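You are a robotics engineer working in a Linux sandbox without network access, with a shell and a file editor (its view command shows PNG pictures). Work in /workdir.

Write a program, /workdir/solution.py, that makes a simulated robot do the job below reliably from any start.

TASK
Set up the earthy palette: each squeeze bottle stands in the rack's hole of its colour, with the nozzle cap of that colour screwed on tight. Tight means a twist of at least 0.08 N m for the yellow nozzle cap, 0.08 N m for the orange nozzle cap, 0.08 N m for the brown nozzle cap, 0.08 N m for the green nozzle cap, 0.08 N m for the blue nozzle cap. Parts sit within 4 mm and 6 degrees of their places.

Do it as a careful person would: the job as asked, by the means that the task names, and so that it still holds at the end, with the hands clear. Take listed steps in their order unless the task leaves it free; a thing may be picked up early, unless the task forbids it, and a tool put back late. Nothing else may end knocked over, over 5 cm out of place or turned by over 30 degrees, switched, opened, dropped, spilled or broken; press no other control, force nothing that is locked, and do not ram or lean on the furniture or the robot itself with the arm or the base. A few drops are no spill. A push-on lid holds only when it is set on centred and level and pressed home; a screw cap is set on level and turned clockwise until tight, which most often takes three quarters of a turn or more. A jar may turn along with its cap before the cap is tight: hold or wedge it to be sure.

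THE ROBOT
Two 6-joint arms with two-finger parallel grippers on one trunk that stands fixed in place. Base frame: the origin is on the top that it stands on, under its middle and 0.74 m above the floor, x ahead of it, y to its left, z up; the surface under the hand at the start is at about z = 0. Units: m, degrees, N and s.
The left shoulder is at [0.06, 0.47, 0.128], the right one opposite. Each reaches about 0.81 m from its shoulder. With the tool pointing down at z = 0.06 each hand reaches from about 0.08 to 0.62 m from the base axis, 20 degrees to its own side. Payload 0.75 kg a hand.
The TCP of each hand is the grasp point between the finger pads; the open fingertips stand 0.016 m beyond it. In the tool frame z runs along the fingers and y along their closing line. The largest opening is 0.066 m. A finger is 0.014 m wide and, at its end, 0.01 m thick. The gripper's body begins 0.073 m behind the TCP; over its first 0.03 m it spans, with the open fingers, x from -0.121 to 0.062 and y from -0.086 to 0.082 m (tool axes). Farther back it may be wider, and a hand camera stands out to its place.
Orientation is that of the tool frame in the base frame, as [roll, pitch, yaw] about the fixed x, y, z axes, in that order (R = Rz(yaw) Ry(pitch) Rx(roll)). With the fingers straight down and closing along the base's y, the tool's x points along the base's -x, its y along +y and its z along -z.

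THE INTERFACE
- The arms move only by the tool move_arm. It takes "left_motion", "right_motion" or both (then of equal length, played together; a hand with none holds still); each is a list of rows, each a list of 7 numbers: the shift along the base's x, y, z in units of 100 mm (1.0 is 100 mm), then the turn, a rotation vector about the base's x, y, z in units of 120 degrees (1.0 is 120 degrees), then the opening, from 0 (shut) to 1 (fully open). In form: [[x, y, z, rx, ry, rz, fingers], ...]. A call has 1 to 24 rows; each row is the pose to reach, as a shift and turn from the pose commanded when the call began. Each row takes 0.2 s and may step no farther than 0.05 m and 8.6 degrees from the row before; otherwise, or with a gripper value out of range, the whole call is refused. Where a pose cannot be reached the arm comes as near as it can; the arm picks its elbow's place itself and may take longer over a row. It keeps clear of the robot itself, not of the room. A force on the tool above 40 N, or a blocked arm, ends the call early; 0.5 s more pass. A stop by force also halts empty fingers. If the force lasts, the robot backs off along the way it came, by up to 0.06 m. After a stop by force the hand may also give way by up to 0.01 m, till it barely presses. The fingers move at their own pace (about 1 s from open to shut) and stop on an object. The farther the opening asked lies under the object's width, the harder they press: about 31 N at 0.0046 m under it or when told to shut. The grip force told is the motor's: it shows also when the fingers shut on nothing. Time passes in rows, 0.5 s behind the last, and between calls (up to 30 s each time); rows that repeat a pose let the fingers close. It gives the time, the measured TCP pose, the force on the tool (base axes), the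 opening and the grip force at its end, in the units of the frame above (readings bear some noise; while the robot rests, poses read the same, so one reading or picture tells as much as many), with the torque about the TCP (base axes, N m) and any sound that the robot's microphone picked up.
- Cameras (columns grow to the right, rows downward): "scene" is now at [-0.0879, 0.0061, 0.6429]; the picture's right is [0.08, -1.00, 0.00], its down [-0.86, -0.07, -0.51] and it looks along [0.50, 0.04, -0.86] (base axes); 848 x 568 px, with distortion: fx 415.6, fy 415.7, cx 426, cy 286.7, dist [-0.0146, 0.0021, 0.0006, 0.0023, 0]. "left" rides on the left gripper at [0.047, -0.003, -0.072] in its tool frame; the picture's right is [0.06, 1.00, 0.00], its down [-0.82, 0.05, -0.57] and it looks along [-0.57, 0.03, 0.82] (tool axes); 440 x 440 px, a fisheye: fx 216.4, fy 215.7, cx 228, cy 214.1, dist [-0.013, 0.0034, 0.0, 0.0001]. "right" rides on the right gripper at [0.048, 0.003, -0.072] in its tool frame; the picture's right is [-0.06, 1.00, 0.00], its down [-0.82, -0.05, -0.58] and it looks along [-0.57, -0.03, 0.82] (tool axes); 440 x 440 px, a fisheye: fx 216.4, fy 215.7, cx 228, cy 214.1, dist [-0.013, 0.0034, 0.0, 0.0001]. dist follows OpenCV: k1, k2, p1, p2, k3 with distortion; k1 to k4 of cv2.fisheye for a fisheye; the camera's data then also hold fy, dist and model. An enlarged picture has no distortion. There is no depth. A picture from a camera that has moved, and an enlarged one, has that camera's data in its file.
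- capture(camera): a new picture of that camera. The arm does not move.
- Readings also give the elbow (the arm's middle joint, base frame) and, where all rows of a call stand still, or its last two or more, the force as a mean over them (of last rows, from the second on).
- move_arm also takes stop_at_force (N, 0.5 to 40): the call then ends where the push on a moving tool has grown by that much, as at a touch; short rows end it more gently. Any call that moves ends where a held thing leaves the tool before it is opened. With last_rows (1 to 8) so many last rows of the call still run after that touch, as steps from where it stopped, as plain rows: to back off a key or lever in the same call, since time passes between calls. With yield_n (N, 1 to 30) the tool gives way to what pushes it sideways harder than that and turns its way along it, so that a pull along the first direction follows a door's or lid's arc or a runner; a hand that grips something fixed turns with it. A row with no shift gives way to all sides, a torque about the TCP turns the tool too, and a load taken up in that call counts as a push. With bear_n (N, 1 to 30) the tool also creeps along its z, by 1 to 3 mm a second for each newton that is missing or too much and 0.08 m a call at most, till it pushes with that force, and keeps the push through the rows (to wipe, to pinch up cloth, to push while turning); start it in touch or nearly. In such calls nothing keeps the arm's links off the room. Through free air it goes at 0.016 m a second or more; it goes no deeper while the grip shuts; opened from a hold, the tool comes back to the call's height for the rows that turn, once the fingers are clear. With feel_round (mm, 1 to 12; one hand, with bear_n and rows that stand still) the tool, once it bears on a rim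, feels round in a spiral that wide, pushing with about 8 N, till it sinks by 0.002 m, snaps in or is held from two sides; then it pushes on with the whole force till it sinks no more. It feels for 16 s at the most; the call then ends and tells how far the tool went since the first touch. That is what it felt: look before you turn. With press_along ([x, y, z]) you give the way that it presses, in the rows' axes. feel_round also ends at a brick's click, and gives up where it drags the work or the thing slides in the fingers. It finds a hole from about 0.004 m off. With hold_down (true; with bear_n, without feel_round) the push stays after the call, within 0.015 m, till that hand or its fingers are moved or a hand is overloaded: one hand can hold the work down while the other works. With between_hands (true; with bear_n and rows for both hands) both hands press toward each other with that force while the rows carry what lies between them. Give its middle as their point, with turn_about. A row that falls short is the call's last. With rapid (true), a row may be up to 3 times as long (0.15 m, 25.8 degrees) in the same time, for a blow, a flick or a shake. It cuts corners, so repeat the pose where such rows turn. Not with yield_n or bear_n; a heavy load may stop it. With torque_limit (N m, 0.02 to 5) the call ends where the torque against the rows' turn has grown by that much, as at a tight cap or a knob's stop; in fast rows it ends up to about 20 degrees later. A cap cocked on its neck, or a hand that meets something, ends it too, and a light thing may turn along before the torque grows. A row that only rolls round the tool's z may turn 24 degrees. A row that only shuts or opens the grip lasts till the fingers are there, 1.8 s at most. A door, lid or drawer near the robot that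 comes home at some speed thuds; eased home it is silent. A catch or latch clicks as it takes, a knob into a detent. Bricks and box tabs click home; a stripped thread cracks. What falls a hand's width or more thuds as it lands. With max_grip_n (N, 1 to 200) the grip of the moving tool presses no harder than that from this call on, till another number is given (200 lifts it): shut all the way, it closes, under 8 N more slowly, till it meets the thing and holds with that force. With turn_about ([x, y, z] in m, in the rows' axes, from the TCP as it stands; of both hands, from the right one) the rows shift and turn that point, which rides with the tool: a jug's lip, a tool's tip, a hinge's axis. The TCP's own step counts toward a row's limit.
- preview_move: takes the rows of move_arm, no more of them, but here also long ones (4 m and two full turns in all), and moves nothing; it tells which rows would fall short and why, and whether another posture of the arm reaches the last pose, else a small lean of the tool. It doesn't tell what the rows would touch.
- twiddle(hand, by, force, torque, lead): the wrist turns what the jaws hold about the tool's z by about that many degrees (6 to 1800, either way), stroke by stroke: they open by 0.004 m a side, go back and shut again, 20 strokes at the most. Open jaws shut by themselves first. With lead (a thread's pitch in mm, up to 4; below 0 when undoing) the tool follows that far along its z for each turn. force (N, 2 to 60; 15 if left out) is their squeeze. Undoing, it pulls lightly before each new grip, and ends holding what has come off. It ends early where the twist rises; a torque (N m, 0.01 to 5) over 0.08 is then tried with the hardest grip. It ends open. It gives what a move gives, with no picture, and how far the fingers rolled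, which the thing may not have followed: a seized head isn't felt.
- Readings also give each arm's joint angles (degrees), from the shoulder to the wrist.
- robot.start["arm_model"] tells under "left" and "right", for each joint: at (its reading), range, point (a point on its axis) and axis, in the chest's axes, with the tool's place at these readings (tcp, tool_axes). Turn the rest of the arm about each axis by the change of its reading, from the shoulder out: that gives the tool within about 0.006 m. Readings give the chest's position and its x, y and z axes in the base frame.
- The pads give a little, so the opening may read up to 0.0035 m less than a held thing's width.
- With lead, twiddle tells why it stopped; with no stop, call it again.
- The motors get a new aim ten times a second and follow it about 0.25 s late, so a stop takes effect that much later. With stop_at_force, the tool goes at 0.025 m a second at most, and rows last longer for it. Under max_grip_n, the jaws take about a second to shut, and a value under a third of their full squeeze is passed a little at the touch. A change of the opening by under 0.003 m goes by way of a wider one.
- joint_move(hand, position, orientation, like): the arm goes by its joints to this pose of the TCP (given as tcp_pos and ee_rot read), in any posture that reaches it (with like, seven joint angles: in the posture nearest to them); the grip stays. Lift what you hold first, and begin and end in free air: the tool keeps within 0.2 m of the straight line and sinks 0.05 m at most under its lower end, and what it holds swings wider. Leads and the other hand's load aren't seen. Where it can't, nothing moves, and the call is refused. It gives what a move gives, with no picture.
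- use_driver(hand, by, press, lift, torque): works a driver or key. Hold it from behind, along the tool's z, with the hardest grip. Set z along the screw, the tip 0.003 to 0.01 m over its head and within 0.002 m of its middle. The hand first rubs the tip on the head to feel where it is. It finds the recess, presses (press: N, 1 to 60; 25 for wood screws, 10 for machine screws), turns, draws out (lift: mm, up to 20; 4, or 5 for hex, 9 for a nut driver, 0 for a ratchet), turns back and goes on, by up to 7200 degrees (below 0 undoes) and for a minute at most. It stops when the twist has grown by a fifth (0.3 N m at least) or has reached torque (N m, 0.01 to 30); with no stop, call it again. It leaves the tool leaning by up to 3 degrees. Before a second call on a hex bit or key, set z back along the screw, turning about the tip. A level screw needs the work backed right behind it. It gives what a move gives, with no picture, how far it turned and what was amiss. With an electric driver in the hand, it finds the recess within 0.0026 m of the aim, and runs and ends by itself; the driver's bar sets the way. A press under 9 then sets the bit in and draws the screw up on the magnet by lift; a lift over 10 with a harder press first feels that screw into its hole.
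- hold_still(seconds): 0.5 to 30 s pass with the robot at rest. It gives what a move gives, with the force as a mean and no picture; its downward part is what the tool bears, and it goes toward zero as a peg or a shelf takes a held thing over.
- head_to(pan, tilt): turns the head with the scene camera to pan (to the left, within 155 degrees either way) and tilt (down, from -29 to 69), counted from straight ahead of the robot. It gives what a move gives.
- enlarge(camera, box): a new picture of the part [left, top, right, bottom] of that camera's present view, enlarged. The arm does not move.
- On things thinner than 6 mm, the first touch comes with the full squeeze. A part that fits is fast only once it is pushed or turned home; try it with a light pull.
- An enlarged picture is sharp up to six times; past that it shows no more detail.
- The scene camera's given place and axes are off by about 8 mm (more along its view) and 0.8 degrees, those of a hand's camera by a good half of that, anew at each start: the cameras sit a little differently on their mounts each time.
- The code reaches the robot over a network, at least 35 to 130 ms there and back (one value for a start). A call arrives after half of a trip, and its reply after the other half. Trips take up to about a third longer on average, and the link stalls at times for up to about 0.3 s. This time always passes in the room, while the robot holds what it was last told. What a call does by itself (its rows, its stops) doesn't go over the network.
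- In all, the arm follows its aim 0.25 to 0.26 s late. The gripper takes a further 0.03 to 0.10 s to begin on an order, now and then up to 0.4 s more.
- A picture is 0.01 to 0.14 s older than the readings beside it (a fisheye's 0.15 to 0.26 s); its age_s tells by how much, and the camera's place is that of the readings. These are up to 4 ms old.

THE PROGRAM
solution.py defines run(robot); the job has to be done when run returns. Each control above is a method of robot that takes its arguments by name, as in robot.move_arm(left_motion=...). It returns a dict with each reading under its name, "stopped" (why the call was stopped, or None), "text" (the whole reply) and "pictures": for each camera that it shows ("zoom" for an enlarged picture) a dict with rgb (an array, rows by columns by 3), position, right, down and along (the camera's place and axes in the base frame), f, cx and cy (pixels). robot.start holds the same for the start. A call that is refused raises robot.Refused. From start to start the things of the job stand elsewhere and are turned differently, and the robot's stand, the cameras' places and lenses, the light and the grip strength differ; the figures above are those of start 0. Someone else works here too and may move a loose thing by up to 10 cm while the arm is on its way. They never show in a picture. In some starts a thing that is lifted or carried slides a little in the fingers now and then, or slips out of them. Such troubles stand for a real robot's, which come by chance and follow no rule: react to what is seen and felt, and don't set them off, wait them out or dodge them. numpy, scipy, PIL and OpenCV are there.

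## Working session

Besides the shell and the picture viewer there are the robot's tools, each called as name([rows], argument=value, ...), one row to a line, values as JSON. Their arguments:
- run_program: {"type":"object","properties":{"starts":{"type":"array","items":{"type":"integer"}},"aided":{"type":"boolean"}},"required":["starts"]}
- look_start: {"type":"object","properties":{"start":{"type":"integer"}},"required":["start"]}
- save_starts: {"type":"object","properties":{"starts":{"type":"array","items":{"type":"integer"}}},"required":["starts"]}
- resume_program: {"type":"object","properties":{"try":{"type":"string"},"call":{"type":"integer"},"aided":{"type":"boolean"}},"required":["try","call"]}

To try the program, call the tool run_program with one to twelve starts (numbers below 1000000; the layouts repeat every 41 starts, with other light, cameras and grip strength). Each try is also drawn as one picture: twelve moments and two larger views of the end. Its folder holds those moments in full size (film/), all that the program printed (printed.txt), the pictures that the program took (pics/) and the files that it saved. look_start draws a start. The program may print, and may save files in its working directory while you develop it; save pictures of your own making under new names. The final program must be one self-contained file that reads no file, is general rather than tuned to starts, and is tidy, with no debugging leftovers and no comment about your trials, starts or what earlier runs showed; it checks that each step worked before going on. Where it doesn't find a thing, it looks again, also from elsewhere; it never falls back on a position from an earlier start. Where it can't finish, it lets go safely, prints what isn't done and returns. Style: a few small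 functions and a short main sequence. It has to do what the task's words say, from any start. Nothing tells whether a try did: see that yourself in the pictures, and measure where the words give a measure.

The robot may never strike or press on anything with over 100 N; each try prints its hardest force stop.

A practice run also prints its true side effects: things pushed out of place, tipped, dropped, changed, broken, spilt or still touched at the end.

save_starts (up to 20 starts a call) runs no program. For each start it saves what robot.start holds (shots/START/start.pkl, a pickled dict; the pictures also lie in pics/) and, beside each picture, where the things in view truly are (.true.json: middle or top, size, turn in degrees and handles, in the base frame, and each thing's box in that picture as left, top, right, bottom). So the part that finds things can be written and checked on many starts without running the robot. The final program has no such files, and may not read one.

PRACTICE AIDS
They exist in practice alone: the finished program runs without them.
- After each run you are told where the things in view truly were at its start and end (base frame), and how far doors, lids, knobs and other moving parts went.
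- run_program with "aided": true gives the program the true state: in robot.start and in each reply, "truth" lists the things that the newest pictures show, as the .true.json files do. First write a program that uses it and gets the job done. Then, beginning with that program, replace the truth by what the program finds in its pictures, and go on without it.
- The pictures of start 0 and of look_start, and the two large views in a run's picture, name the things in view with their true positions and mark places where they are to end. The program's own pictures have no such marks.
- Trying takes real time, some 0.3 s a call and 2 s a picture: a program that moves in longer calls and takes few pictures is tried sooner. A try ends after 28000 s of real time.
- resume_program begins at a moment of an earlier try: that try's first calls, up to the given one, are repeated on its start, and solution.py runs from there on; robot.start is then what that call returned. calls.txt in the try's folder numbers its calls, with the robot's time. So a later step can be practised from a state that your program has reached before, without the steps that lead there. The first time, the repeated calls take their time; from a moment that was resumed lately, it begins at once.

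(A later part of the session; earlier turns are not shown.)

```bash
cd /workdir/dev; cat p4.py p5.py p6.py
```

```text
# ---------------------------------------------------------------- cameras and arms

class Camera:
    """A camera whose true pose differs from the given one by errors that calibration finds."""

    def __init__(self, robot, name):
        self.robot, self.name, self.grey = robot, name, np.ones(3)
        self.errors = np.zeros(len(self.DOUBT))

    def develop(self, picture):
        view = View(picture, self.grey)
        view.pose = self.true_pose(view)
        return view

    def look(self):
        """A picture taken at rest."""
        time.sleep(0.3)
        self.view = self.develop(self.robot.capture(camera=self.name)["pictures"][self.name])
        return self.view


class Head(Camera):
    DOUBT = np.array([0.008, 0.008, 0.012, 0.8, 0.8, 0.8])

    def __init__(self, robot):
        super().__init__(robot, "scene")
        robot.head_to(pan=0, tilt=60)

    def true_pose(self, view):
        pivot = shift(*place(view.given))
        return pivot @ nudge(self.errors) @ inv(pivot) @ view.given

    def close_up(self, point, radius=0.1):
        """An enlarged picture of what lies round a point of the last one."""
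        view = self.view
        half = view.size * np.clip(radius * view.focal[1] / norm(point - place(view.pose)) / view.size[1], 1 / 12, 0.4)
        centre = np.clip(view.project(point[None])[0], half, view.size - half)
        box = np.r_[centre - half, centre + half].astype(int).tolist()
        return self.develop(self.robot.enlarge(camera=self.name, box=box)["pictures"]["zoom"])


ROW_LIMITS = np.array([0.05, 8.6])
WIDEST = 0.066
STIFFNESS = np.array([4.6, 4.0])  # of shoulder and elbow, N m for each degree


def parked(side):
    return joints_for(side, hand_pose(np.array([0.38, 0.42 * SIDES[side], 0.26]), -9 * SIDES[side]))


def spaced(points, lengths, steps):
    """Points along a polyline at the given distances from its start."""
    distances = np.r_[0, np.cumsum(lengths + 1e-9)]
    return np.stack([np.interp(steps, distances, column) for column in points.T], -1)


def filled(route, pitch):
    """A route of joint angles with steps of no more than a pitch."""
    lengths = np.abs(np.diff(route, axis=0)).max(1)
    return spaced(route, lengths, np.linspace(0, lengths.sum(), int(lengths.sum() / pitch) + 8))


class Arm(Camera):
    """One arm with its camera: what is commanded, where it truly is, and what it holds."""

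    DOUBT = np.repeat([2, 2, 0.004, 0.5], 3)  # the joints' zeros, then the camera's mount

    def __init__(self, robot, side):
        super().__init__(robot, side)
        self.side, self.opening, self.held, self.hold = side, WIDEST, None, None
        self.note(robot.start)
        self.lens = inv(self.tool) @ View(robot.start["pictures"][side]).pose
        self.anchor()

    def note(self, reply):
        tool = shift(*reply[self.side + "_tcp_pos"])
        tool[:3, :3] = Rotation.from_euler("xyz", reply[self.side + "_ee_rot"], degrees=True).as_matrix()
        self.reading, self.width = joints_for(self.side, tool), reply[self.side + "_grip_width"]
        self.twist = np.dot(reply[self.side + "_ft_torque"], -tool[:3, 2])

    @property
    def joints(self):
        return self.reading + self.errors[:6]

    @property
    def tool(self):
        return tool_at(self.side, self.joints)

    def develop(self, picture):
        view = View(picture, self.grey)
        view.reading = self.reading
        view.in_front = view.blockers = moved_balls(self.tool, hand_balls(self.width)[FINGERS])
        view.pose = self.true_pose(view)
        return view

    def true_pose(self, view):
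        tool, read = tool_at(self.side, view.reading + self.errors[:6]), tool_at(self.side, view.reading)
        return tool @ nudge(self.errors[6:]) @ inv(read) @ view.given

    def anchor(self):
        """Command the parking pose absolutely, so that later relative commands are known exactly."""
        self.command = parked(self.side) - self.errors[:6]
        tool = tool_at(self.side, self.command)
        angles = Rotation.from_matrix(tool[:3, :3]).as_euler("xyz", degrees=True)
        self.note(self.robot.joint_move(hand=self.side, position=place(tool).tolist(), orientation=angles.tolist()))
        self.sag = self.command - self.reading

    def send(self, commands):
        """Play joint commands, one to a row."""
        for part in np.array_split(commands, -(-len(commands) // 24)):
            steps = step_between(tool_at(self.side, self.command), tool_at(self.side, part))
            rows = np.c_[steps * np.repeat([10, 1 / 120], 3), np.full(len(part), self.opening / WIDEST)]
            reply = self.robot.move_arm(**{self.side + "_motion": rows.tolist()})
            self.note(reply)
            self.command = part[-1]
            if reply["stopped"] or "out of reach" in reply["text"]:
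                self.command = self.reading + (0 if reply["stopped"] else self.sag)
                raise Setback(f"the {self.side} arm was stopped: {reply['stopped'] or 'out of reach'}")

    def follow(self, waypoints, speed, learning):
        """Move through true joint angles at a share of the top speed, leading each joint by its sag and friction.

        What is missed at the end is put down to sag by the share `learning`, which must be 0 in contact.
        """
        route = filled(np.vstack([self.joints, waypoints]), 0.5) - self.errors[:6]
        lag, commands = np.clip(self.command - self.reading - self.sag, -FRICTION, FRICTION), [self.command]
        for previous, joints in zip(route, route[1:]):
            lag = np.clip(lag + (joints - previous) / 0.15 * FRICTION, -FRICTION, FRICTION)
            commands.append(joints + self.sag + lag)
        self.glide(np.array(commands), speed)
        self.sag += learning * np.clip(route[-1] - self.reading, -1.5, 1.5)

    def glide(self, commands, speed):
        """Play a path of joint commands at an even pace, easing into its end."""
        tools = tool_at(self.side, commands)
        lengths = (norm(step_between(tools[:-1], tools[1:]).reshape(-1, 2, 3), axis=-1) / ROW_LIMITS).max(1)
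        paces = np.cumsum([1] * int(lengths.sum() / speed + 0.7) + [0.4])
        self.send(spaced(commands, lengths, lengths.sum() * paces / paces[-1]))

    def line(self, tool, speed=0.35, learning=0.5):
        """Move the tool straight to a pose, as far as the arm's reach lets it."""
        start = self.tool
        step = step_between(start, tool)
        tools = [shift(*place(start)) @ nudge(step * part) @ shift(*-place(start)) @ start for part in np.linspace(0.2, 1, 5)]
        route = joints_for(self.side, within_reach(self.side, np.array(tools)))
        if not np.all(np.abs(np.diff(np.vstack([self.joints, route]), axis=0)) < 40):
            raise Setback(f"the {self.side} arm cannot move straight to its goal")
        self.follow(route, speed, learning)

    def settle(self, tool, tolerance):
        """Move the tool to a pose in free air and correct it until it is within a tolerance."""
        for _ in range(3):
            self.line(tool)
            if norm(place(within_reach(self.side, tool)) - place(self.tool)) < tolerance:
                break

    def spin(self, angle):
        """Turn the wrist's twist joint alone."""
        self.send(self.command + np.outer(np.linspace(0, angle, int(abs(angle) / 22) + 2)[1:], np.eye(6)[5]))

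    def press(self, force):
        """Bear straight down on what the tool rests on, loading shoulder and elbow so that it does not push sideways."""
        _, fore, tool = links(self.side, self.joints)
        levers = norm((place(tool) - [shoulder_of(self.side), place(fore)])[:, :2], axis=1)
        command = self.reading + self.sag
        command[1:3] += force * levers / STIFFNESS + [FRICTION[1] * (force > 0), 0]
        self.glide(np.array([self.command, command]), 0.3)

    def grip(self, opening):
        self.opening = opening
        self.send(self.command[None])


# ---------------------------------------------------------------- the workplace

THINGS = [Thing(colour, shape) for shape in (BOTTLE, CAP) for colour in COLOURS]
SLEEVE, THREAD = 0.008, 0.006  # how far a cap slips over the neck, and how far it then screws down
MAST_BALLS = np.array([(0, 0, 0, 0.055)] + [(-0.2 * z, 0, z, 0.04) for z in np.arange(0.04, 0.6, 0.04)])
BASE_BALLS = np.array([(0, 0, -0.09, 0.08), (0, 0, -0.01, 0.08), (0, 0, -0.32, 0.22)])  # from the shoulder


def slab(top, size):
    """A box, as the pose of its middle and its half size, from the pose of its top face."""
    return top @ shift(z=-size[2] / 2), np.divide(size, 2)


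def corners(box):
    return carry(box[0], np.transpose(grid(*np.outer(box[1], (-1, 1)))))


def box_gap(box, points):
    """Distance of points from a box; negative inside."""
    beyond = np.abs(carry(inv(box[0]), points)) - box[1]
    return norm(np.maximum(beyond, 0), axis=-1) + np.minimum(beyond.max(-1), 0)


class Cell:
    """The robot and what it knows of its workplace."""

    def __init__(self, robot):
        self.head, self.arms = Head(robot), [Arm(robot, side) for side in SIDES]
        self.rack = self.board = self.leaflet = self.table = None  # the table as its least and greatest x and y
        self.loose, self.placed, self.tight = {}, set(), set()
        self.mishaps = np.zeros((0, 6))  # postures in which something went wrong

    def goal(self, thing):
        height = 0 if thing.shape is BOTTLE else BOTTLE.length - SLEEVE - THREAD * (thing in self.tight)
        return self.rack @ shift(HOLES_X[COLOURS.index(thing.colour)], HOLE_Y, height - HOLE_DEPTH)

    def things(self):
        return self.loose | {thing: self.goal(thing) for thing in self.placed}

    def missing(self):
        return [thing for thing in THINGS if thing not in self.things() and all(arm.held != thing for arm in self.arms)]

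    def forget(self, thing):
        self.loose.pop(thing, None)
        self.placed.discard(thing)
        self.tight.discard(thing)

    def board_gap(self, points):
        """Distance from the board's edge as seen from above; negative over the board."""
        return box_gap((self.board, BOARD / 2 + UP), points)

    def floor_at(self, points):
        return BOARD[2] * (self.board_gap(points) < 0)

    def robot_balls(self, without=None):
        balls = [MAST_BALLS] + [moved_balls(shift(*shoulder_of(side)), BASE_BALLS) for side in SIDES]
        return np.vstack(balls + [arm_balls(arm.side, arm.joints, hand_balls(arm.width)) for arm in self.arms if arm is not without])

    def thing_balls(self, without=None):
        balls = [moved_balls(pose, thing_balls(thing.shape)) for thing, pose in self.things().items() if thing != without]
        return np.vstack(balls + [np.zeros((0, 4))])

    def boxes(self):
        """Table and board (lowered, as fingers must come close to them), rack, leaflet and walls."""
        (_, right), (back, _) = self.table
        boxes = [slab(shift(z=-0.008), (4, 4, 1)), slab(self.board @ shift(z=-0.008), BOARD), slab(self.rack, RACK),
                 slab(self.leaflet @ shift(y=LEAFLET[1] / 2, z=0.005), (*(LEAFLET + 0.02), 0.06)),
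                 slab(shift(back + 0.5, 0, 2), (1, 4, 4)), slab(shift(0, right - 0.5, 2), (4, 1, 4))]
        return boxes if self.things() else boxes + [slab(shift(0.4, 0, 0.13), (0.8, 1.2, 0.13))]


def find_rack(view, guess, reach, yaws, spread):
    """The best fit of the rack near a guess; its row of holes also matches when shifted by one."""
    start = search_plane(view, RACK_OUTLINE, guess, reach, yaws)
    fits = [fit_outline(view, RACK_OUTLINE, start @ shift(x), spread, (6, 4, 2, 1.5)) for x in HOLES_X[1:4]]
    return max(fits, key=lambda fit: fit.share)


def board_tone(view, board):
    """The colour in which a camera shows the grey board."""
    x, y = grid(*np.linspace(-0.47, 0.47, 40) * BOARD[:2, None])
    points = carry(board, np.c_[x, y, 0 * x])
    return np.median(sample(view.rgb, view.project(points[view.sees(points)])[None])[0], 0)


def find_furniture(cell):
    """Find the leaflet behind the board and the edges of the table."""
    view = cell.head.look()
    cell.head.grey = view.grey = board_tone(view, cell.board)
    plane = cell.board @ shift(y=BOARD[1] / 2 + 0.025, z=-BOARD[2]) @ turn(X, 90 - LEAFLET_LEAN)
    leaflet = search_plane(view, LEAFLET_OUTLINE, plane, 0.17, range(-2, 3))
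    ray = place(leaflet) - place(view.pose)
    cell.leaflet = shift(*(-ray * leaflet[2, 3] / ray[2])) @ leaflet
    ticks, wood = 0.005 * np.arange(-180, 181), flatten(view, view.shows(WOOD), np.eye(4), 0.9, 0.005)
    along, across = wood[np.abs(ticks) < 0.5].mean(0), wood[:, (ticks > 0.15) & (ticks < 0.55)].mean(1)
    back, right, left = (edge[(edge > start) & (share < 0.15)].min(initial=0.8) - 0.005
                         for edge, share, start in ((ticks, along, 0.55), (-ticks, across, 0.52), (ticks, across, 0.52)))
    cell.table = np.array([[-0.05, -right], [back, left]])


# ---------------------------------------------------------------- calibration

def levelled(pose, height):
    return shift(*place(pose)[:2], height) @ turn(Z, heading(pose[:3, 0]))


def adjust(cell, sightings):
    """Fit the errors of cameras and joints, and the rack's place, to all sightings of it; gives their misfits."""
    cameras, rack = [cell.head, *cell.arms], cell.rack
    doubts = [camera.DOUBT for camera in cameras] + [FLAT]

    def misses(values):
        *errors, step = np.split(values * np.concatenate(doubts), np.cumsum([len(doubt) for doubt in doubts[:-1]]))
        for camera, error in zip(cameras, errors):
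            camera.errors = error
        cell.rack = rack @ nudge(step)
        gaps = np.array([inv(fit.pose) @ view.pose @ inv(camera.true_pose(view)) @ cell.rack for camera, view, fit in sightings])
        gaps = np.array([fit.weight for _, _, fit in sightings]) @ step_between(np.eye(4), gaps)[..., None]
        return np.r_[gaps.ravel() / 3, values]

    start = np.concatenate([camera.errors / camera.DOUBT for camera in cameras] + [np.zeros(6)])
    return norm(misses(least_squares(misses, start, max_nfev=8).x)[:-len(start)].reshape(-1, 6), axis=1)


def viewpoints(cell, arm, count):
    """Postures from which the hand's camera looks down on the rack: the best first, then as unlike as can be."""
    x, y, z, yaw, tilt = grid(*np.linspace(-0.2, 0.2, 5) * [[1], [1]], (0.13, 0.18), np.arange(0, 360, 30), (-30, 0, 30))
    tools = hand_pose(place(cell.rack) + np.c_[x, y, z], yaw, tilt)
    seen, joints = carry(inv(tools @ arm.lens), corners(slab(cell.rack, RACK))), joints_for(arm.side, tools)
    merit = unit(seen)[..., 2].mean(1) + unit(place(tools @ arm.lens) - place(cell.rack))[:, 2] / 2
    usable = allowed(joints)
    usable[usable] = clearance(cell, arm, joints[usable], hand_balls(WIDEST)) > 0.015
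    joints = joints[usable][np.argsort(-merit[usable])[:50]]
    spots, chosen = joints * [1, 1, 1, 0.7, 0.7, 0.3], [0]
    while len(chosen) < count:
        chosen.append(cdist(spots, spots[chosen]).min(1).argmax())
    return joints[chosen]


def find_landmarks(view):
    """The board and the rack on it, in the overview."""
    board = search_plane(view, BOARD_OUTLINE, shift(0.3, 0, BOARD[2]) @ turn(Z, -90), 0.15, range(-8, 9))
    board = fit_outline(view, BOARD_OUTLINE, board, FREE, (10, 6, 4, 2, 1.5)).pose
    rack = find_rack(view, board @ shift(z=RACK[2]), 0.28, np.arange(0, 360, 2.5), FLAT)
    if rack.share < 0.4:
        raise Setback("the rack is not to be seen")
    return board, rack.pose


def calibrate(cell):
    """Learn how cameras and joints truly sit, from pictures of the rack and the board."""
    overview, sightings = cell.head.look(), []
    board, rack = find_landmarks(overview)
    outline = np.vstack([RACK_OUTLINE, moved_outline(inv(rack) @ board, BOARD_OUTLINE)])
    cell.rack = levelled(rack, BOARD[2] + RACK[2])

    def sight(camera, view, guess):
        fit = fit_outline(view, outline, guess, FREE, (10, 6, 4, 2, 1.5))
        sightings.append((camera, view, fit))
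        agrees = fit.share > 0.45 and adjust(cell, sightings).max() < 6
        if not agrees:
            sightings.pop()
            adjust(cell, sightings)
        cell.board = cell.rack @ inv(rack) @ board
        return agrees

    sight(cell.head, overview, rack)
    find_furniture(cell)
    for arm in cell.arms:
        tones = []
        for joints in viewpoints(cell, arm, 10):
            travel(cell, arm, joints)
            view = arm.look()
            if sight(arm, view, cell.rack if tones else find_rack(view, cell.rack, 0.05, range(-8, 9, 2), FREE).pose):
                tones.append(board_tone(view, cell.board))
            if len(tones) == 6:
                break
        park(cell, arm)
        if len(tones) < 4:
            raise Setback(f"the {arm.side} hand's pictures of the rack do not agree")
        arm.grey = np.median(tones, 0)
    find_furniture(cell)


# ---------------------------------------------------------------- finding the things

def erase_known(cell, view, without=None):
    """Blank out the colours of what is known to be there."""
    mast = np.vstack([circle(0.06)[:, :3], circle(0.04, -0.04, z=0.3)[:, :3]])
    for points in (corners(slab(cell.rack, RACK + 0.003)), carry(cell.leaflet, LEAFLET_OUTLINE[:, :3]), mast):
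        view.erase(points)
    for thing, pose in cell.things().items():
        if thing != without:
            view.erase(carry(pose, np.vstack([circle(radius + 0.003, z=height)[:, :3] for height, radius in thing.shape.profile])))


def grounded(cell, shape, pose, eye):
    """The pose moved along the line of sight until the thing rests on the board, or else on the table."""
    rise = middle_of(shape, resting(shape, np.zeros(3), 0, tilt_of(pose)))[2]
    on_board = slid_to_height(shape, pose, eye, BOARD[2] + rise)
    return on_board if cell.floor_at(middle_of(shape, on_board)) else slid_to_height(shape, pose, eye, rise)


def locate(cell, view, thing, point, reach):
    """The pose in which a loose thing rests near a point, or None if the picture does not show it there."""
    shape, eye = thing.shape, place(view.pose)
    erase_known(cell, view, thing)
    view.block(cell.thing_balls(thing))
    yaws, leans = (np.r_[0, values] for values in grid(np.arange(0, 360, 15), shape.rests[1:]))
    poses = shift(*point) @ turn(Z, yaws) @ turn(Y, leans) @ shift(z=-shape.length / 2)
    matches = match_colour(view, thing, np.array([grounded(cell, shape, pose, eye) for pose in poses]), reach)
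    best = {round(tilt_of(pose)): rank for rank, (_, _, pose) in reversed(list(enumerate(matches)))}
    fits = [(fit_thing(view, thing, grounded(cell, shape, pose, eye), (0.004, 0.004, 0.002, 1.5, 1.5, 10)), cover)
            for _, cover, pose in (matches[rank] for rank in {0, 1, 2, *best.values()}) if cover > max(0.1, matches[0][1] - 0.2)]
    fit, _ = max(fits, key=lambda pair: pair[0].share + pair[1] / 2, default=(None, 0))
    if fit is None or fit.share < 0.42:
        return None
    lean = tilt_of(fit.pose) * (tilt_of(fit.pose) > 20)
    yaw = heading(fit.pose[:3, 2]) * (lean > 0)
    return shift(*middle_of(shape, fit.pose)) @ turn(Z, yaw) @ turn(Y, lean) @ shift(z=-shape.length / 2)


def still_there(view, thing, pose):
    """Whether a picture shows a thing's colour just where it is thought to be."""
    _, cover, match = match_colour(view, thing, pose[None], 0.015)[0]
    return cover > 0.2 and norm(place(match) - place(pose)) < 0.006


def patches(cell, view, thing):
    """Points over the table behind which a picture shows most of a thing's colour."""
    plane, window = shift(0.3, 0, 0.03), round(thing.shape.radius / 0.0015)
    flat = cv2.blur(flatten(view, view.shows(COLOURS.index(thing.colour)), plane, 0.75, 0.003), (window, window))
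    y, x = 0.003 * (np.indices(flat.shape) - len(flat) // 2)
    points = carry(plane, np.dstack([x, y, 0 * x]))
    flat *= ((points[..., :2] > cell.table[0]) & (points[..., :2] < cell.table[1])).all(-1)
    for _ in range(3):
        _, peak, _, spot = cv2.minMaxLoc(flat)
        if peak > 0.2:
            yield points[spot[::-1]]
        cv2.circle(flat, spot, 2 * window, 0, -1)


def search(cell, camera, thing):
    """Look for a loose thing in a camera's last picture."""
    erase_known(cell, camera.view, thing)
    for point in patches(cell, camera.view, thing):
        pose = locate(cell, camera.close_up(point) if camera is cell.head else camera.view, thing, point, 0.7 * thing.shape.length)
        if pose is not None:
            cell.loose[thing] = pose
            return True
    return False


def shows_in_place(cell, view, thing):
    """Whether a picture shows a bottle in its hole or a cap on its bottle."""
    view.block(cell.thing_balls(thing))
    fit = fit_thing(view, thing, cell.goal(thing), (0.002, 0.002, 0.002, 1, 1, 1))
    cover = match_colour(view, thing, fit.pose[None], 0.002)[0][1]
    return fit.share > 0.3 and cover > 0.2 and norm(place(fit.pose) - place(cell.goal(thing))) < 0.007


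def track_rack(cell, view):
    """Follow the rack if it has been shifted."""
    view.block(cell.thing_balls())
    fit = fit_outline(view, RACK_OUTLINE, cell.rack, FLAT, (4, 2, 1.5))
    if fit.share < 0.5:
        fit = max(fit, find_rack(view, cell.rack, 0.13, np.arange(-45, 46, 2.5), FLAT), key=lambda one: one.share)
    if fit.share > 0.35:
        cell.rack = fit.pose


def survey(cell):
    """With the arms parked, check on every thing, and look for those that are not where they were."""
    view = cell.head.look()
    view.in_front = cell.robot_balls()
    track_rack(cell, view)
    covers = {}
    for thing, pose in cell.things().items():
        _, cover, match = match_colour(view, thing, pose[None], 0.015)[0]
        if cover < 0.25 or norm(place(match) - place(pose)) > 0.006:
            covers[thing] = cover
    for thing, cover in covers.items():
        if cover < -0.1 and view.sees(middle_of(thing.shape, cell.things()[thing])[None])[0]:
            cell.forget(thing)
    for thing in THINGS:
        if thing in cell.missing() or thing in covers and thing in cell.loose:
            search(cell, cell.head, thing)
    for thing in cell.missing():
        if shows_in_place(cell, cell.head.close_up(place(cell.goal(thing))), thing):
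            cell.placed.add(thing)


def sweep(cell):
    """Look for missing things with the hands' cameras, from above the whole table."""
    for arm in cell.arms:
        for x, y, yaw in ((0.4, 0.32, 0), (0.4, 0.14, -45), (0.22, 0.14, -45), (0.22, 0.14, -150), (0.4, 0.32, 130)):
            joints = joints_for(arm.side, hand_pose(np.array([x, y * SIDES[arm.side], 0.24]), yaw * SIDES[arm.side]))
            if cell.missing() and allowed(joints) and clearance(cell, arm, joints[None], hand_balls(WIDEST))[0] > 0.02:
                travel(cell, arm, joints)
                arm.look()
                for thing in cell.missing():
                    search(cell, arm, thing)
        park(cell, arm)
```

```bash
cd /workdir/dev; cat p7.py p8.py p9.py
```

```text
# ---------------------------------------------------------------- planning

HOVER = 0.07
ANGLES = np.arange(-150, 151, 10)  # between the fingers and the axis of what they hold
Grasps = namedtuple("Grasps", "cost tool opening")  # arrays over arms and ANGLES
Move = namedtuple("Move", "cost thing arm grasp release target")


def clearance(cell, arm, joints, hand, things=None):
    """For each posture, the least gap to all else; everything but the fingers counts as 12 mm thicker."""
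    balls = arm_balls(arm.side, joints, hand)
    upper, first = len(UPPER_BALLS), len(UPPER_BALLS) + len(FORE_BALLS)
    balls[:, :first + FINGERS.start, 3] += 0.012
    others = np.vstack([cell.robot_balls(arm), cell.thing_balls() if things is None else things])
    centres = balls[..., :3].reshape(-1, 3)
    gaps = np.concatenate([(cdist(part, others[:, :3]) - others[:, 3]).min(1) for part in np.array_split(centres, len(centres) // 2000 + 1)])
    gaps = np.min([gaps] + [box_gap(box, centres) for box in cell.boxes()], 0).reshape(balls.shape[:2])
    own = norm(balls[:, first:, None, :3] - balls[:, None, :upper, :3], axis=-1) - balls[:, None, :upper, 3]
    gaps[:, first:] = np.minimum(gaps[:, first:], own.min(-1))
    return (gaps - balls[..., 3]).min(1)


def hand_and_load(arm):
    hand = hand_balls(max(arm.width, arm.opening))
    return np.vstack([hand, moved_balls(arm.hold, thing_balls(arm.held.shape))]) if arm.held else hand


def detours(side, joints):
    """A posture, and others with the tool raised and drawn in or pushed out."""
    tool = tool_at(side, joints)
    lift, out = grid((0.03, 0.08, 0.14), (0, -0.07, 0.07, 0.14))
    offsets = np.outer(lift, UP) + np.outer(out, turn(Z, joints[0])[:3, 0])
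    others = np.clip(joints_for(side, within_reach(side, shift(*offsets.T) @ tool)), *LIMITS)
    return np.vstack([joints, others[np.abs(others - joints).max(1) < 70]])


def find_route(cell, arm, start, goal, hand):
    """The shortest way between postures that keeps well clear, else the clearest; None if all of them touch."""
    routes = [np.array([start, one, two, goal]) for one in detours(arm.side, start) for two in detours(arm.side, goal)]
    routes.sort(key=lambda route: norm(np.diff(route, axis=0)[:, :3], axis=1).sum())
    best, least = None, -0.02
    for route in routes:
        path = filled(route, 2.5)
        gaps = clearance(cell, arm, path, hand)
        gone = np.r_[0, np.cumsum(norm(np.diff(place(tool_at(arm.side, path)), axis=0), axis=1))]
        spare = (gaps - np.minimum(np.minimum(gaps[0] + 0.1 * gone, gaps[-1] + 0.1 * (gone[-1] - gone)), 0.025)).min()
        if spare > least and gaps.min() > min(gaps[0], gaps[-1], 0.005) - 0.003:
            best, least = route, spare
        if least > -0.002:
            break
    return best


def travel(cell, arm, goal):
    route = find_route(cell, arm, arm.joints, goal, hand_and_load(arm))
    if route is None:
        raise Setback(f"there is no free way for the {arm.side} arm")
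    arm.follow(route[1:], 0.7, 1.0)


def park(cell, arm):
    if np.abs(arm.joints - parked(arm.side)).max() > 6:
        travel(cell, arm, parked(arm.side))


def strain(joints):
    """A cost for postures near the ends of the joints' ranges, above all for a stretched elbow."""
    stretch = np.maximum(52 - joints[..., 2], 0) / 12
    return (((joints - LIMITS.mean(0)) / (LIMITS[1] - LIMITS.mean(0))) ** 4).sum(-1) + stretch ** 2


def rate_grasps(cell, thing, pose, angles=ANGLES, pitch=15):
    """For each arm and angle, the best way to have a thing between the fingers at a pose and to come from above."""
    shape = thing.shape
    things = np.vstack([cell.thing_balls(thing), moved_balls(pose, thing_balls(shape))])
    size = (len(cell.arms), len(ANGLES))
    grasps = Grasps(np.full(size, np.inf), np.zeros(size + (4, 4)), np.zeros(size))
    angle, spin = grid(angles, np.arange(0, 360, pitch))
    tools = pose @ hand_pose(shape.pinch * UP, spin, angle)
    tilts = 180 - tilt_of(tools)
    for index, arm in enumerate(cell.arms):
        joints = joints_for(arm.side, within_reach(arm.side, shift(z=HOVER * np.linspace(0, 1, 3))[:, None] @ tools))
        usable = allowed(joints).all(0) & allowed(joints_for(arm.side, shift(z=0.02) @ tools))
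        usable &= (np.abs(tools[:, 2, 1]) < 0.1) & (tilts < 65)
        for opening in (2 * shape.radius + 0.024, 2 * shape.radius + 0.01) if usable.any() else ():
            gaps = clearance(cell, arm, joints[:, usable].reshape(-1, 6), hand_balls(opening), things).reshape(3, -1).min(0)
            costs = 1 + (np.maximum(0.011 - gaps, 0) / 0.004) ** 2 + (tilts[usable] / 45) ** 2 + strain(joints[:, usable]).max(0)
            costs += 3 * (cdist(joints[1, usable], cell.mishaps, "chebyshev") < 14).sum(1)
            for which, gap, cost in zip(np.flatnonzero(usable), gaps, costs):
                slot = index, np.searchsorted(ANGLES, angle[which])
                if gap > -0.003 and cost < grasps.cost[slot]:
                    grasps.cost[slot], grasps.tool[slot], grasps.opening[slot] = cost, tools[which], opening
            usable[usable] = gaps < 0.005
            if not usable.any():
                break
    return grasps


def tipping_back(grasps):
    """The grasps for setting down a cap, which may lean by 20 degrees: it drops back on to its foot."""
    steps = np.arange(3)[:, None]
    sources = np.arange(len(ANGLES)) - np.sign(ANGLES) * np.minimum(steps, np.abs(ANGLES) // 10)
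    costs = grasps.cost[:, sources] + 1.5 * steps
    chosen = np.arange(len(costs))[:, None], sources[costs.argmin(1), np.arange(len(ANGLES))]
    return Grasps(costs.min(1), grasps.tool[chosen], grasps.opening[chosen])


def free_spots(cell, thing, room):
    """Level places, well spread, with some room round them."""
    x, y = grid(np.arange(0.1, 0.52, 0.015), np.arange(-0.42, 0.43, 0.015))
    points = np.c_[x, y, 0 * x + 0.035]
    balls = np.vstack([cell.robot_balls(), cell.thing_balls(thing)])
    gaps = np.min([(cdist(points, balls[:, :3]) - balls[:, 3]).min(1)] + [box_gap(box, points) for box in cell.boxes()[2:]], 0)
    usable = (gaps > room + 0.025) & (np.abs(cell.board_gap(points)) > room + 0.008)
    points[:, 2] = cell.floor_at(points)
    spots = []
    for point in points[usable][np.argsort(0.2 * np.abs(y[usable]) - np.minimum(gaps[usable], room + 0.05))]:
        if all(norm(point - spot) > 0.045 + 0.2 * abs(point[1]) for spot in spots):
            spots.append(point)
    return spots


def plan_move(cell, thing, stages):
    """The first move of the cheapest way to bring a thing to its place by way of so many stops; None if there is none.

    At a stop it is stood up, so that it can be gripped anew, or with two stops also laid down turned round.
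    """
    shape, holder = thing.shape, [arm for arm in cell.arms if arm.held == thing]
    stops = [cell.goal(thing)]
    if stages > 0:
        stops += [resting(shape, spot, 0, 0) for spot in free_spots(cell, thing, shape.radius)]
    if stages > 1:
        stops += [resting(shape, spot, heading(shoulder_of(side) - spot), lean) for spot in free_spots(cell, thing, shape.length / 2)
                  for side in SIDES if spot[1] * SIDES[side] > 0 for lean in shape.rests[1:]]
    takes = [rate_grasps(cell, thing, stops[0], ANGLES if shape is BOTTLE else [0])]
    takes += [rate_grasps(cell, thing, stop, pitch=30) for stop in stops[1:]]
    leaves = [tipping_back(take) if shape is CAP and stop is not stops[0] and tilt_of(stop) < 1 else take
              for stop, take in zip(stops, takes)]
    take, leave = (np.array([grasps.cost for grasps in part]) for part in (takes, leaves))
    remaining = np.r_[0, np.full(len(stops) - 1, np.inf)]
    for _ in range(stages):
        remaining[1:] = (take[1:] + (leave + remaining[:, None, None]).min(0)).min((1, 2))
    if holder:
        first = holding(cell, holder[0])
        remaining = np.r_[np.inf, np.minimum(remaining[1:], 100)]
    else:
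        first = rate_grasps(cell, thing, cell.loose[thing])
    totals = first.cost + leave + remaining[:, None, None]
    stop, *slot = np.unravel_index(totals.argmin(), totals.shape)
    grasp, release = (Grasps(*(part[tuple(slot)] for part in grasps)) for grasps in (first, leaves[stop]))
    return Move(totals.min(), thing, cell.arms[slot[0]], grasp, release, stops[stop]) if np.isfinite(totals.min()) else None


def holding(cell, arm):
    """The grasp that an arm already has, as the only one there is."""
    cost = np.full((len(cell.arms), len(ANGLES)), np.inf)
    angle = np.degrees(np.arctan2(arm.hold[0, 2], -arm.hold[2, 2]))
    cost[cell.arms.index(arm), np.abs(ANGLES - angle).argmin()] = 0
    return Grasps(cost, cost, cost)


def next_move(cell, things):
    """The easiest move that brings one of the things nearer to its place, or None."""
    best = None
    for stages, good_enough in enumerate((9, 24, np.inf)):
        for thing in things:
            move = plan_move(cell, thing, stages)
            if move and (best is None or move.cost < best.cost):
                best = move
            if stages and best and best.cost < good_enough:
                break
        if best and best.cost < good_enough:
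            break
    return best


# ---------------------------------------------------------------- handling

def hover_over(cell, arm, tool):
    """Go to above a tool pose and take a picture from there."""
    travel(cell, arm, joints_for(arm.side, within_reach(arm.side, shift(z=HOVER) @ tool)))
    return arm.look()


def descend(arm, tool, height, tolerance):
    """Come straight down to some height over a tool pose."""
    arm.settle(shift(z=HOVER - 0.01) @ tool, 0.003)
    arm.settle(shift(z=height) @ tool, tolerance)


def rise(arm):
    arm.line(shift(z=HOVER) @ arm.tool, learning=0.0)


def clamp(arm, thing):
    """Shut the fingers, and check that the thing is between them."""
    arm.grip(0)
    if abs(arm.width - 2 * thing.shape.radius + 0.001) > 0.003:
        raise Setback(f"the fingers did not close on the {thing.colour} {thing.shape.name}")


def pick(cell, move):
    """Look at a loose thing from close by, grip it and lift it."""
    arm, thing, expected = move.arm, move.thing, cell.loose[move.thing]
    arm.opening = move.grasp.opening
    view = hover_over(cell, arm, move.grasp.tool)
    pose = locate(cell, view, thing, middle_of(thing.shape, expected), 0.025)
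    if pose is None and not still_there(view, thing, expected):
        cell.forget(thing)
        search(cell, arm, thing)
        raise Setback(f"the {thing.colour} {thing.shape.name} is no longer there")
    cell.loose[thing] = pose = expected if pose is None else pose
    change = step_between(expected, pose)
    if norm(change[:3]) > 0.015 or norm(change[3:]) > 15:
        raise Setback(f"the {thing.colour} {thing.shape.name} lies otherwise than expected")
    hold = inv(move.grasp.tool) @ expected
    descend(arm, pose @ inv(hold), 0, 0.0015)
    clamp(arm, thing)
    cell.forget(thing)
    arm.held, arm.hold = thing, hold
    rise(arm)


def check_hold(arm, view):
    """Measure how the held thing sits between the fingers; it then hides what is behind it."""
    thing, tool = arm.held, arm.tool
    slide, swing = grid((0, -0.006, 0.006, 0.013, 0.02), (0, -6, 6, -12, 12, -20, 20, -30, 30))
    swings = shift(z=PINCH + slide) @ turn(Y, swing) @ shift(z=-PINCH)
    fits = [fit_thing(view, thing, pose, (0.004, 0.001, 0.004, 1, 5, 1), tool)
            for pose in (tool @ arm.hold, match_colour(view, thing, tool @ swings @ arm.hold, 0.012)[0][2])]
    fit = max(fits, key=lambda one: one.share)
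    if arm.width < 2 * thing.shape.radius - 0.005 or fit.share < 0.3:
        raise Setback(f"the {thing.colour} {thing.shape.name} does not sit well in the fingers")
    arm.hold = inv(tool) @ fit.pose
    view.in_front = np.vstack([view.in_front, moved_balls(fit.pose, thing_balls(thing.shape))])


def aligned(cell, arm, target, planned):
    """The tool pose nearest to a planned one that brings the held thing to a target."""
    axis = np.cross((planned @ arm.hold)[:3, 2], target[:3, 2])
    tool = nudge(np.r_[0, 0, 0, unit(axis) * np.degrees(np.arcsin(norm(axis)))]) @ planned
    tool = shift(*(place(target) - place(tool @ arm.hold))) @ tool
    joints = joints_for(arm.side, tool)
    if not np.isfinite(joints).all() or clearance(cell, arm, joints[None], hand_balls(arm.width))[0] < -0.006:
        raise Setback(f"the {arm.held.colour} {arm.held.shape.name} cannot be put down as it is held")
    return tool


def let_go(arm, opening):
    arm.grip(opening)
    arm.held = None
    rise(arm)


def set_down(cell, move):
    """Put the held thing down on a free spot."""
    arm, thing, tool = move.arm, move.thing, move.release.tool
    check_hold(arm, hover_over(cell, arm, tool))
    if thing.shape is BOTTLE:
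        tool = aligned(cell, arm, move.target, tool)
    middle, lean = middle_of(thing.shape, tool @ arm.hold), tilt_of(tool @ arm.hold)
    spot = middle_of(thing.shape, move.target) * [1, 1, 0] + UP * cell.floor_at(place(move.target))
    tool = shift(*(middle_of(thing.shape, resting(thing.shape, spot, 0, lean)) - middle)) @ tool
    descend(arm, tool, 0.008, 0.002)
    arm.line(shift(z=-0.001) @ tool, 0.15, 0.0)
    cell.loose[thing] = move.target
    let_go(arm, move.release.opening)


def sink(arm, tool, overlap):
    """Lower a part from just over its counterpart, each step only if the one before met no resistance."""
    for depth in (0.004, 0.008, overlap + 0.001):
        arm.line(shift(z=overlap - depth) @ tool, 0.2, 0.0)
        if place(arm.tool)[2] - place(tool)[2] > overlap - depth + 0.0026 + depth / 10:
            return False
    return True


def neck_of(cell, view, thing):
    """Where a cap sits when it is slipped over its bottle's neck, as a picture shows that."""
    bottle = Thing(thing.colour, BOTTLE)
    view.block(cell.thing_balls(bottle))
    fit = fit_thing(view, bottle, cell.goal(bottle), (0.001, 0.001, 0.0003, 1, 1, 1))
    if fit.share < 0.3:
        raise Setback(f"the {thing.colour} bottle is not seen in its hole")
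    return fit.pose @ shift(z=BOTTLE.length - SLEEVE)


def fit_in(cell, move):
    """Put the held bottle into its hole, or slip the held cap over its bottle's neck."""
    arm, thing = move.arm, move.thing
    overlap, stray = (HOLE_DEPTH, 0.002) if thing.shape is BOTTLE else (SLEEVE, 0.001)
    view = hover_over(cell, arm, move.release.tool)
    for attempt in range(4):
        check_hold(arm, view)
        track_rack(cell, view)
        if norm(place(cell.goal(thing)) - place(move.target)) > 0.012:
            raise Setback("the rack has been moved")
        target = cell.goal(thing) if thing.shape is BOTTLE else neck_of(cell, view, thing)
        tool = aligned(cell, arm, target, move.release.tool)
        arm.settle(shift(z=HOVER - 0.01) @ tool, 0.003)
        for x, y in [(0, 0), *circle(stray, count=3)[:, :2] * (-1) ** attempt]:
            arm.settle(shift(x, y, overlap + 0.005) @ tool, 0.001)
            if sink(arm, shift(x, y) @ tool, overlap):
                cell.placed.add(thing)
                return let_go(arm, move.release.opening)
        arm.line(shift(z=HOVER) @ tool)
        view = arm.look()
    raise Setback(f"the {thing.colour} {thing.shape.name} did not go into its place")


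def carry_out(cell, move):
    if not move.arm.held:
        pick(cell, move)
    (fit_in if np.allclose(move.target, cell.goal(move.thing)) else set_down)(cell, move)


# ---------------------------------------------------------------- screwing on

CAP_OPENING, FULL_THREAD, TIGHT = 0.042, 720, 0.15


def plan_strokes(cell, cap):
    """The arm that can best turn a cap, its tool pose at the start of a stroke and the length of a stroke."""
    options, twists = [], np.arange(-160, 161, 10)
    for arm in cell.arms:
        joints = np.tile(joints_for(arm.side, hand_pose(place(cell.goal(cap)) + CAP.pinch * UP, 0)), (len(twists), 1))
        joints[:, 5] = twists
        if allowed(joints[0]):
            free = clearance(cell, arm, joints, hand_balls(CAP_OPENING), cell.thing_balls(cap)) > 0.003
            for run in np.split(np.arange(len(twists)), np.flatnonzero(np.diff(free)) + 1):
                if free[run[0]] and len(run) > 3:
                    stroke = np.ptp(twists[run])
                    options.append((stroke - 30 * strain(joints[len(twists) // 2]), arm, tool_at(arm.side, joints[run[0]]), stroke))
    if not options:
        raise Setback(f"no hand has room to turn the {cap.colour} cap")
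    return max(options, key=lambda option: option[0])[1:]


def stroke(arm, turned, room, force):
    """Turn a cap clockwise while bearing on it; gives how far it has turned in all, and whether it is tight."""
    arm.press(force)
    twists = [0]
    while room > 0 and min(twists[-2:]) < TIGHT:
        angle = min(room, max(FULL_THREAD - 40 - turned, 20))
        arm.spin(angle)
        turned, room = turned + angle, room - angle
        twists.append(arm.twist)
    arm.press(0)
    return turned, min(twists[-2:]) >= TIGHT


def tighten(cell, cap):
    """Screw a cap down; bearing on it keeps the bottle from turning along until the twist is well over what is asked."""
    arm, tool, room = plan_strokes(cell, cap)
    arm.opening = CAP_OPENING
    view = hover_over(cell, arm, tool)
    if not shows_in_place(cell, view, cap):
        cell.forget(cap)
        raise Setback(f"the {cap.colour} cap is not on its bottle")
    seen = fit_thing(view, cap, cell.goal(cap), (0.002, 0.002, 0.0003, 1, 1, 1)).pose
    tool = shift(*(place(seen) - place(cell.goal(cap)))[:2]) @ tool
    descend(arm, tool, 0, 0.001)
    turned, tight = 0, False
    while not tight and turned < 2.5 * FULL_THREAD:
        if turned:
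            arm.spin(-room)
            arm.settle(shift(z=-THREAD * min(turned / FULL_THREAD, 1)) @ tool, 0.001)
        clamp(arm, cap)
        turned, tight = stroke(arm, turned, room, 16 if turned < 1.2 * FULL_THREAD else 22)
        arm.grip(CAP_OPENING)
    rise(arm)
    if not tight:
        raise Setback(f"the {cap.colour} cap did not get tight")
    cell.tight.add(cap)


# ---------------------------------------------------------------- the job

def recover(cell):
    """After a setback: open a hand that holds nothing, lift it clear and park both arms."""
    for arm in cell.arms:
        if arm.held and arm.width < 2 * arm.held.shape.radius - 0.005:
            arm.held = None
        if np.abs(arm.joints - parked(arm.side)).max() > 6:
            cell.mishaps = np.vstack([cell.mishaps, arm.joints])
            if not arm.held and arm.opening == 0:
                arm.grip(min(arm.width + 0.015, WIDEST))
            if place(arm.tool)[2] < 0.2:
                rise(arm)
            park(cell, arm)
    for arm in cell.arms:
        arm.anchor()


def next_step(cell):
    """Do the next thing that the job needs; False if there is nothing more that can be done."""
    held = [arm.held for arm in cell.arms if arm.held]
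    slack = [thing for thing in THINGS if thing.shape is CAP and thing in cell.placed - cell.tight]
    bottles = [thing for thing in cell.loose if thing.shape is BOTTLE]
    caps = [thing for thing in cell.loose if thing.shape is CAP and Thing(thing.colour, BOTTLE) in cell.placed]
    if slack and not held:
        tighten(cell, slack[0])
        return True
    move = next_move(cell, held) if held else next_move(cell, bottles) or next_move(cell, caps)
    if move:
        carry_out(cell, move)
    return move is not None


def run(robot):
    cell = Cell(robot)
    calibrate(cell)
    sweeps = setbacks = 0
    for _ in range(70):
        try:
            for arm in cell.arms:
                park(cell, arm)
            survey(cell)
            if cell.missing() and sweeps < 3 and not any(arm.held for arm in cell.arms):
                sweeps += 1
                sweep(cell)
            if setbacks > 20 or not next_step(cell):
                break
        except Setback as setback:
            print("Setback:", setback)
            setbacks += 1
            recover(cell)
    undone = [f"{thing.colour} {thing.shape.name}" for thing in THINGS if thing not in (cell.tight if thing.shape is CAP else cell.placed)]
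    print("Not done: " + ", ".join(undone) if undone else "Done.")
```

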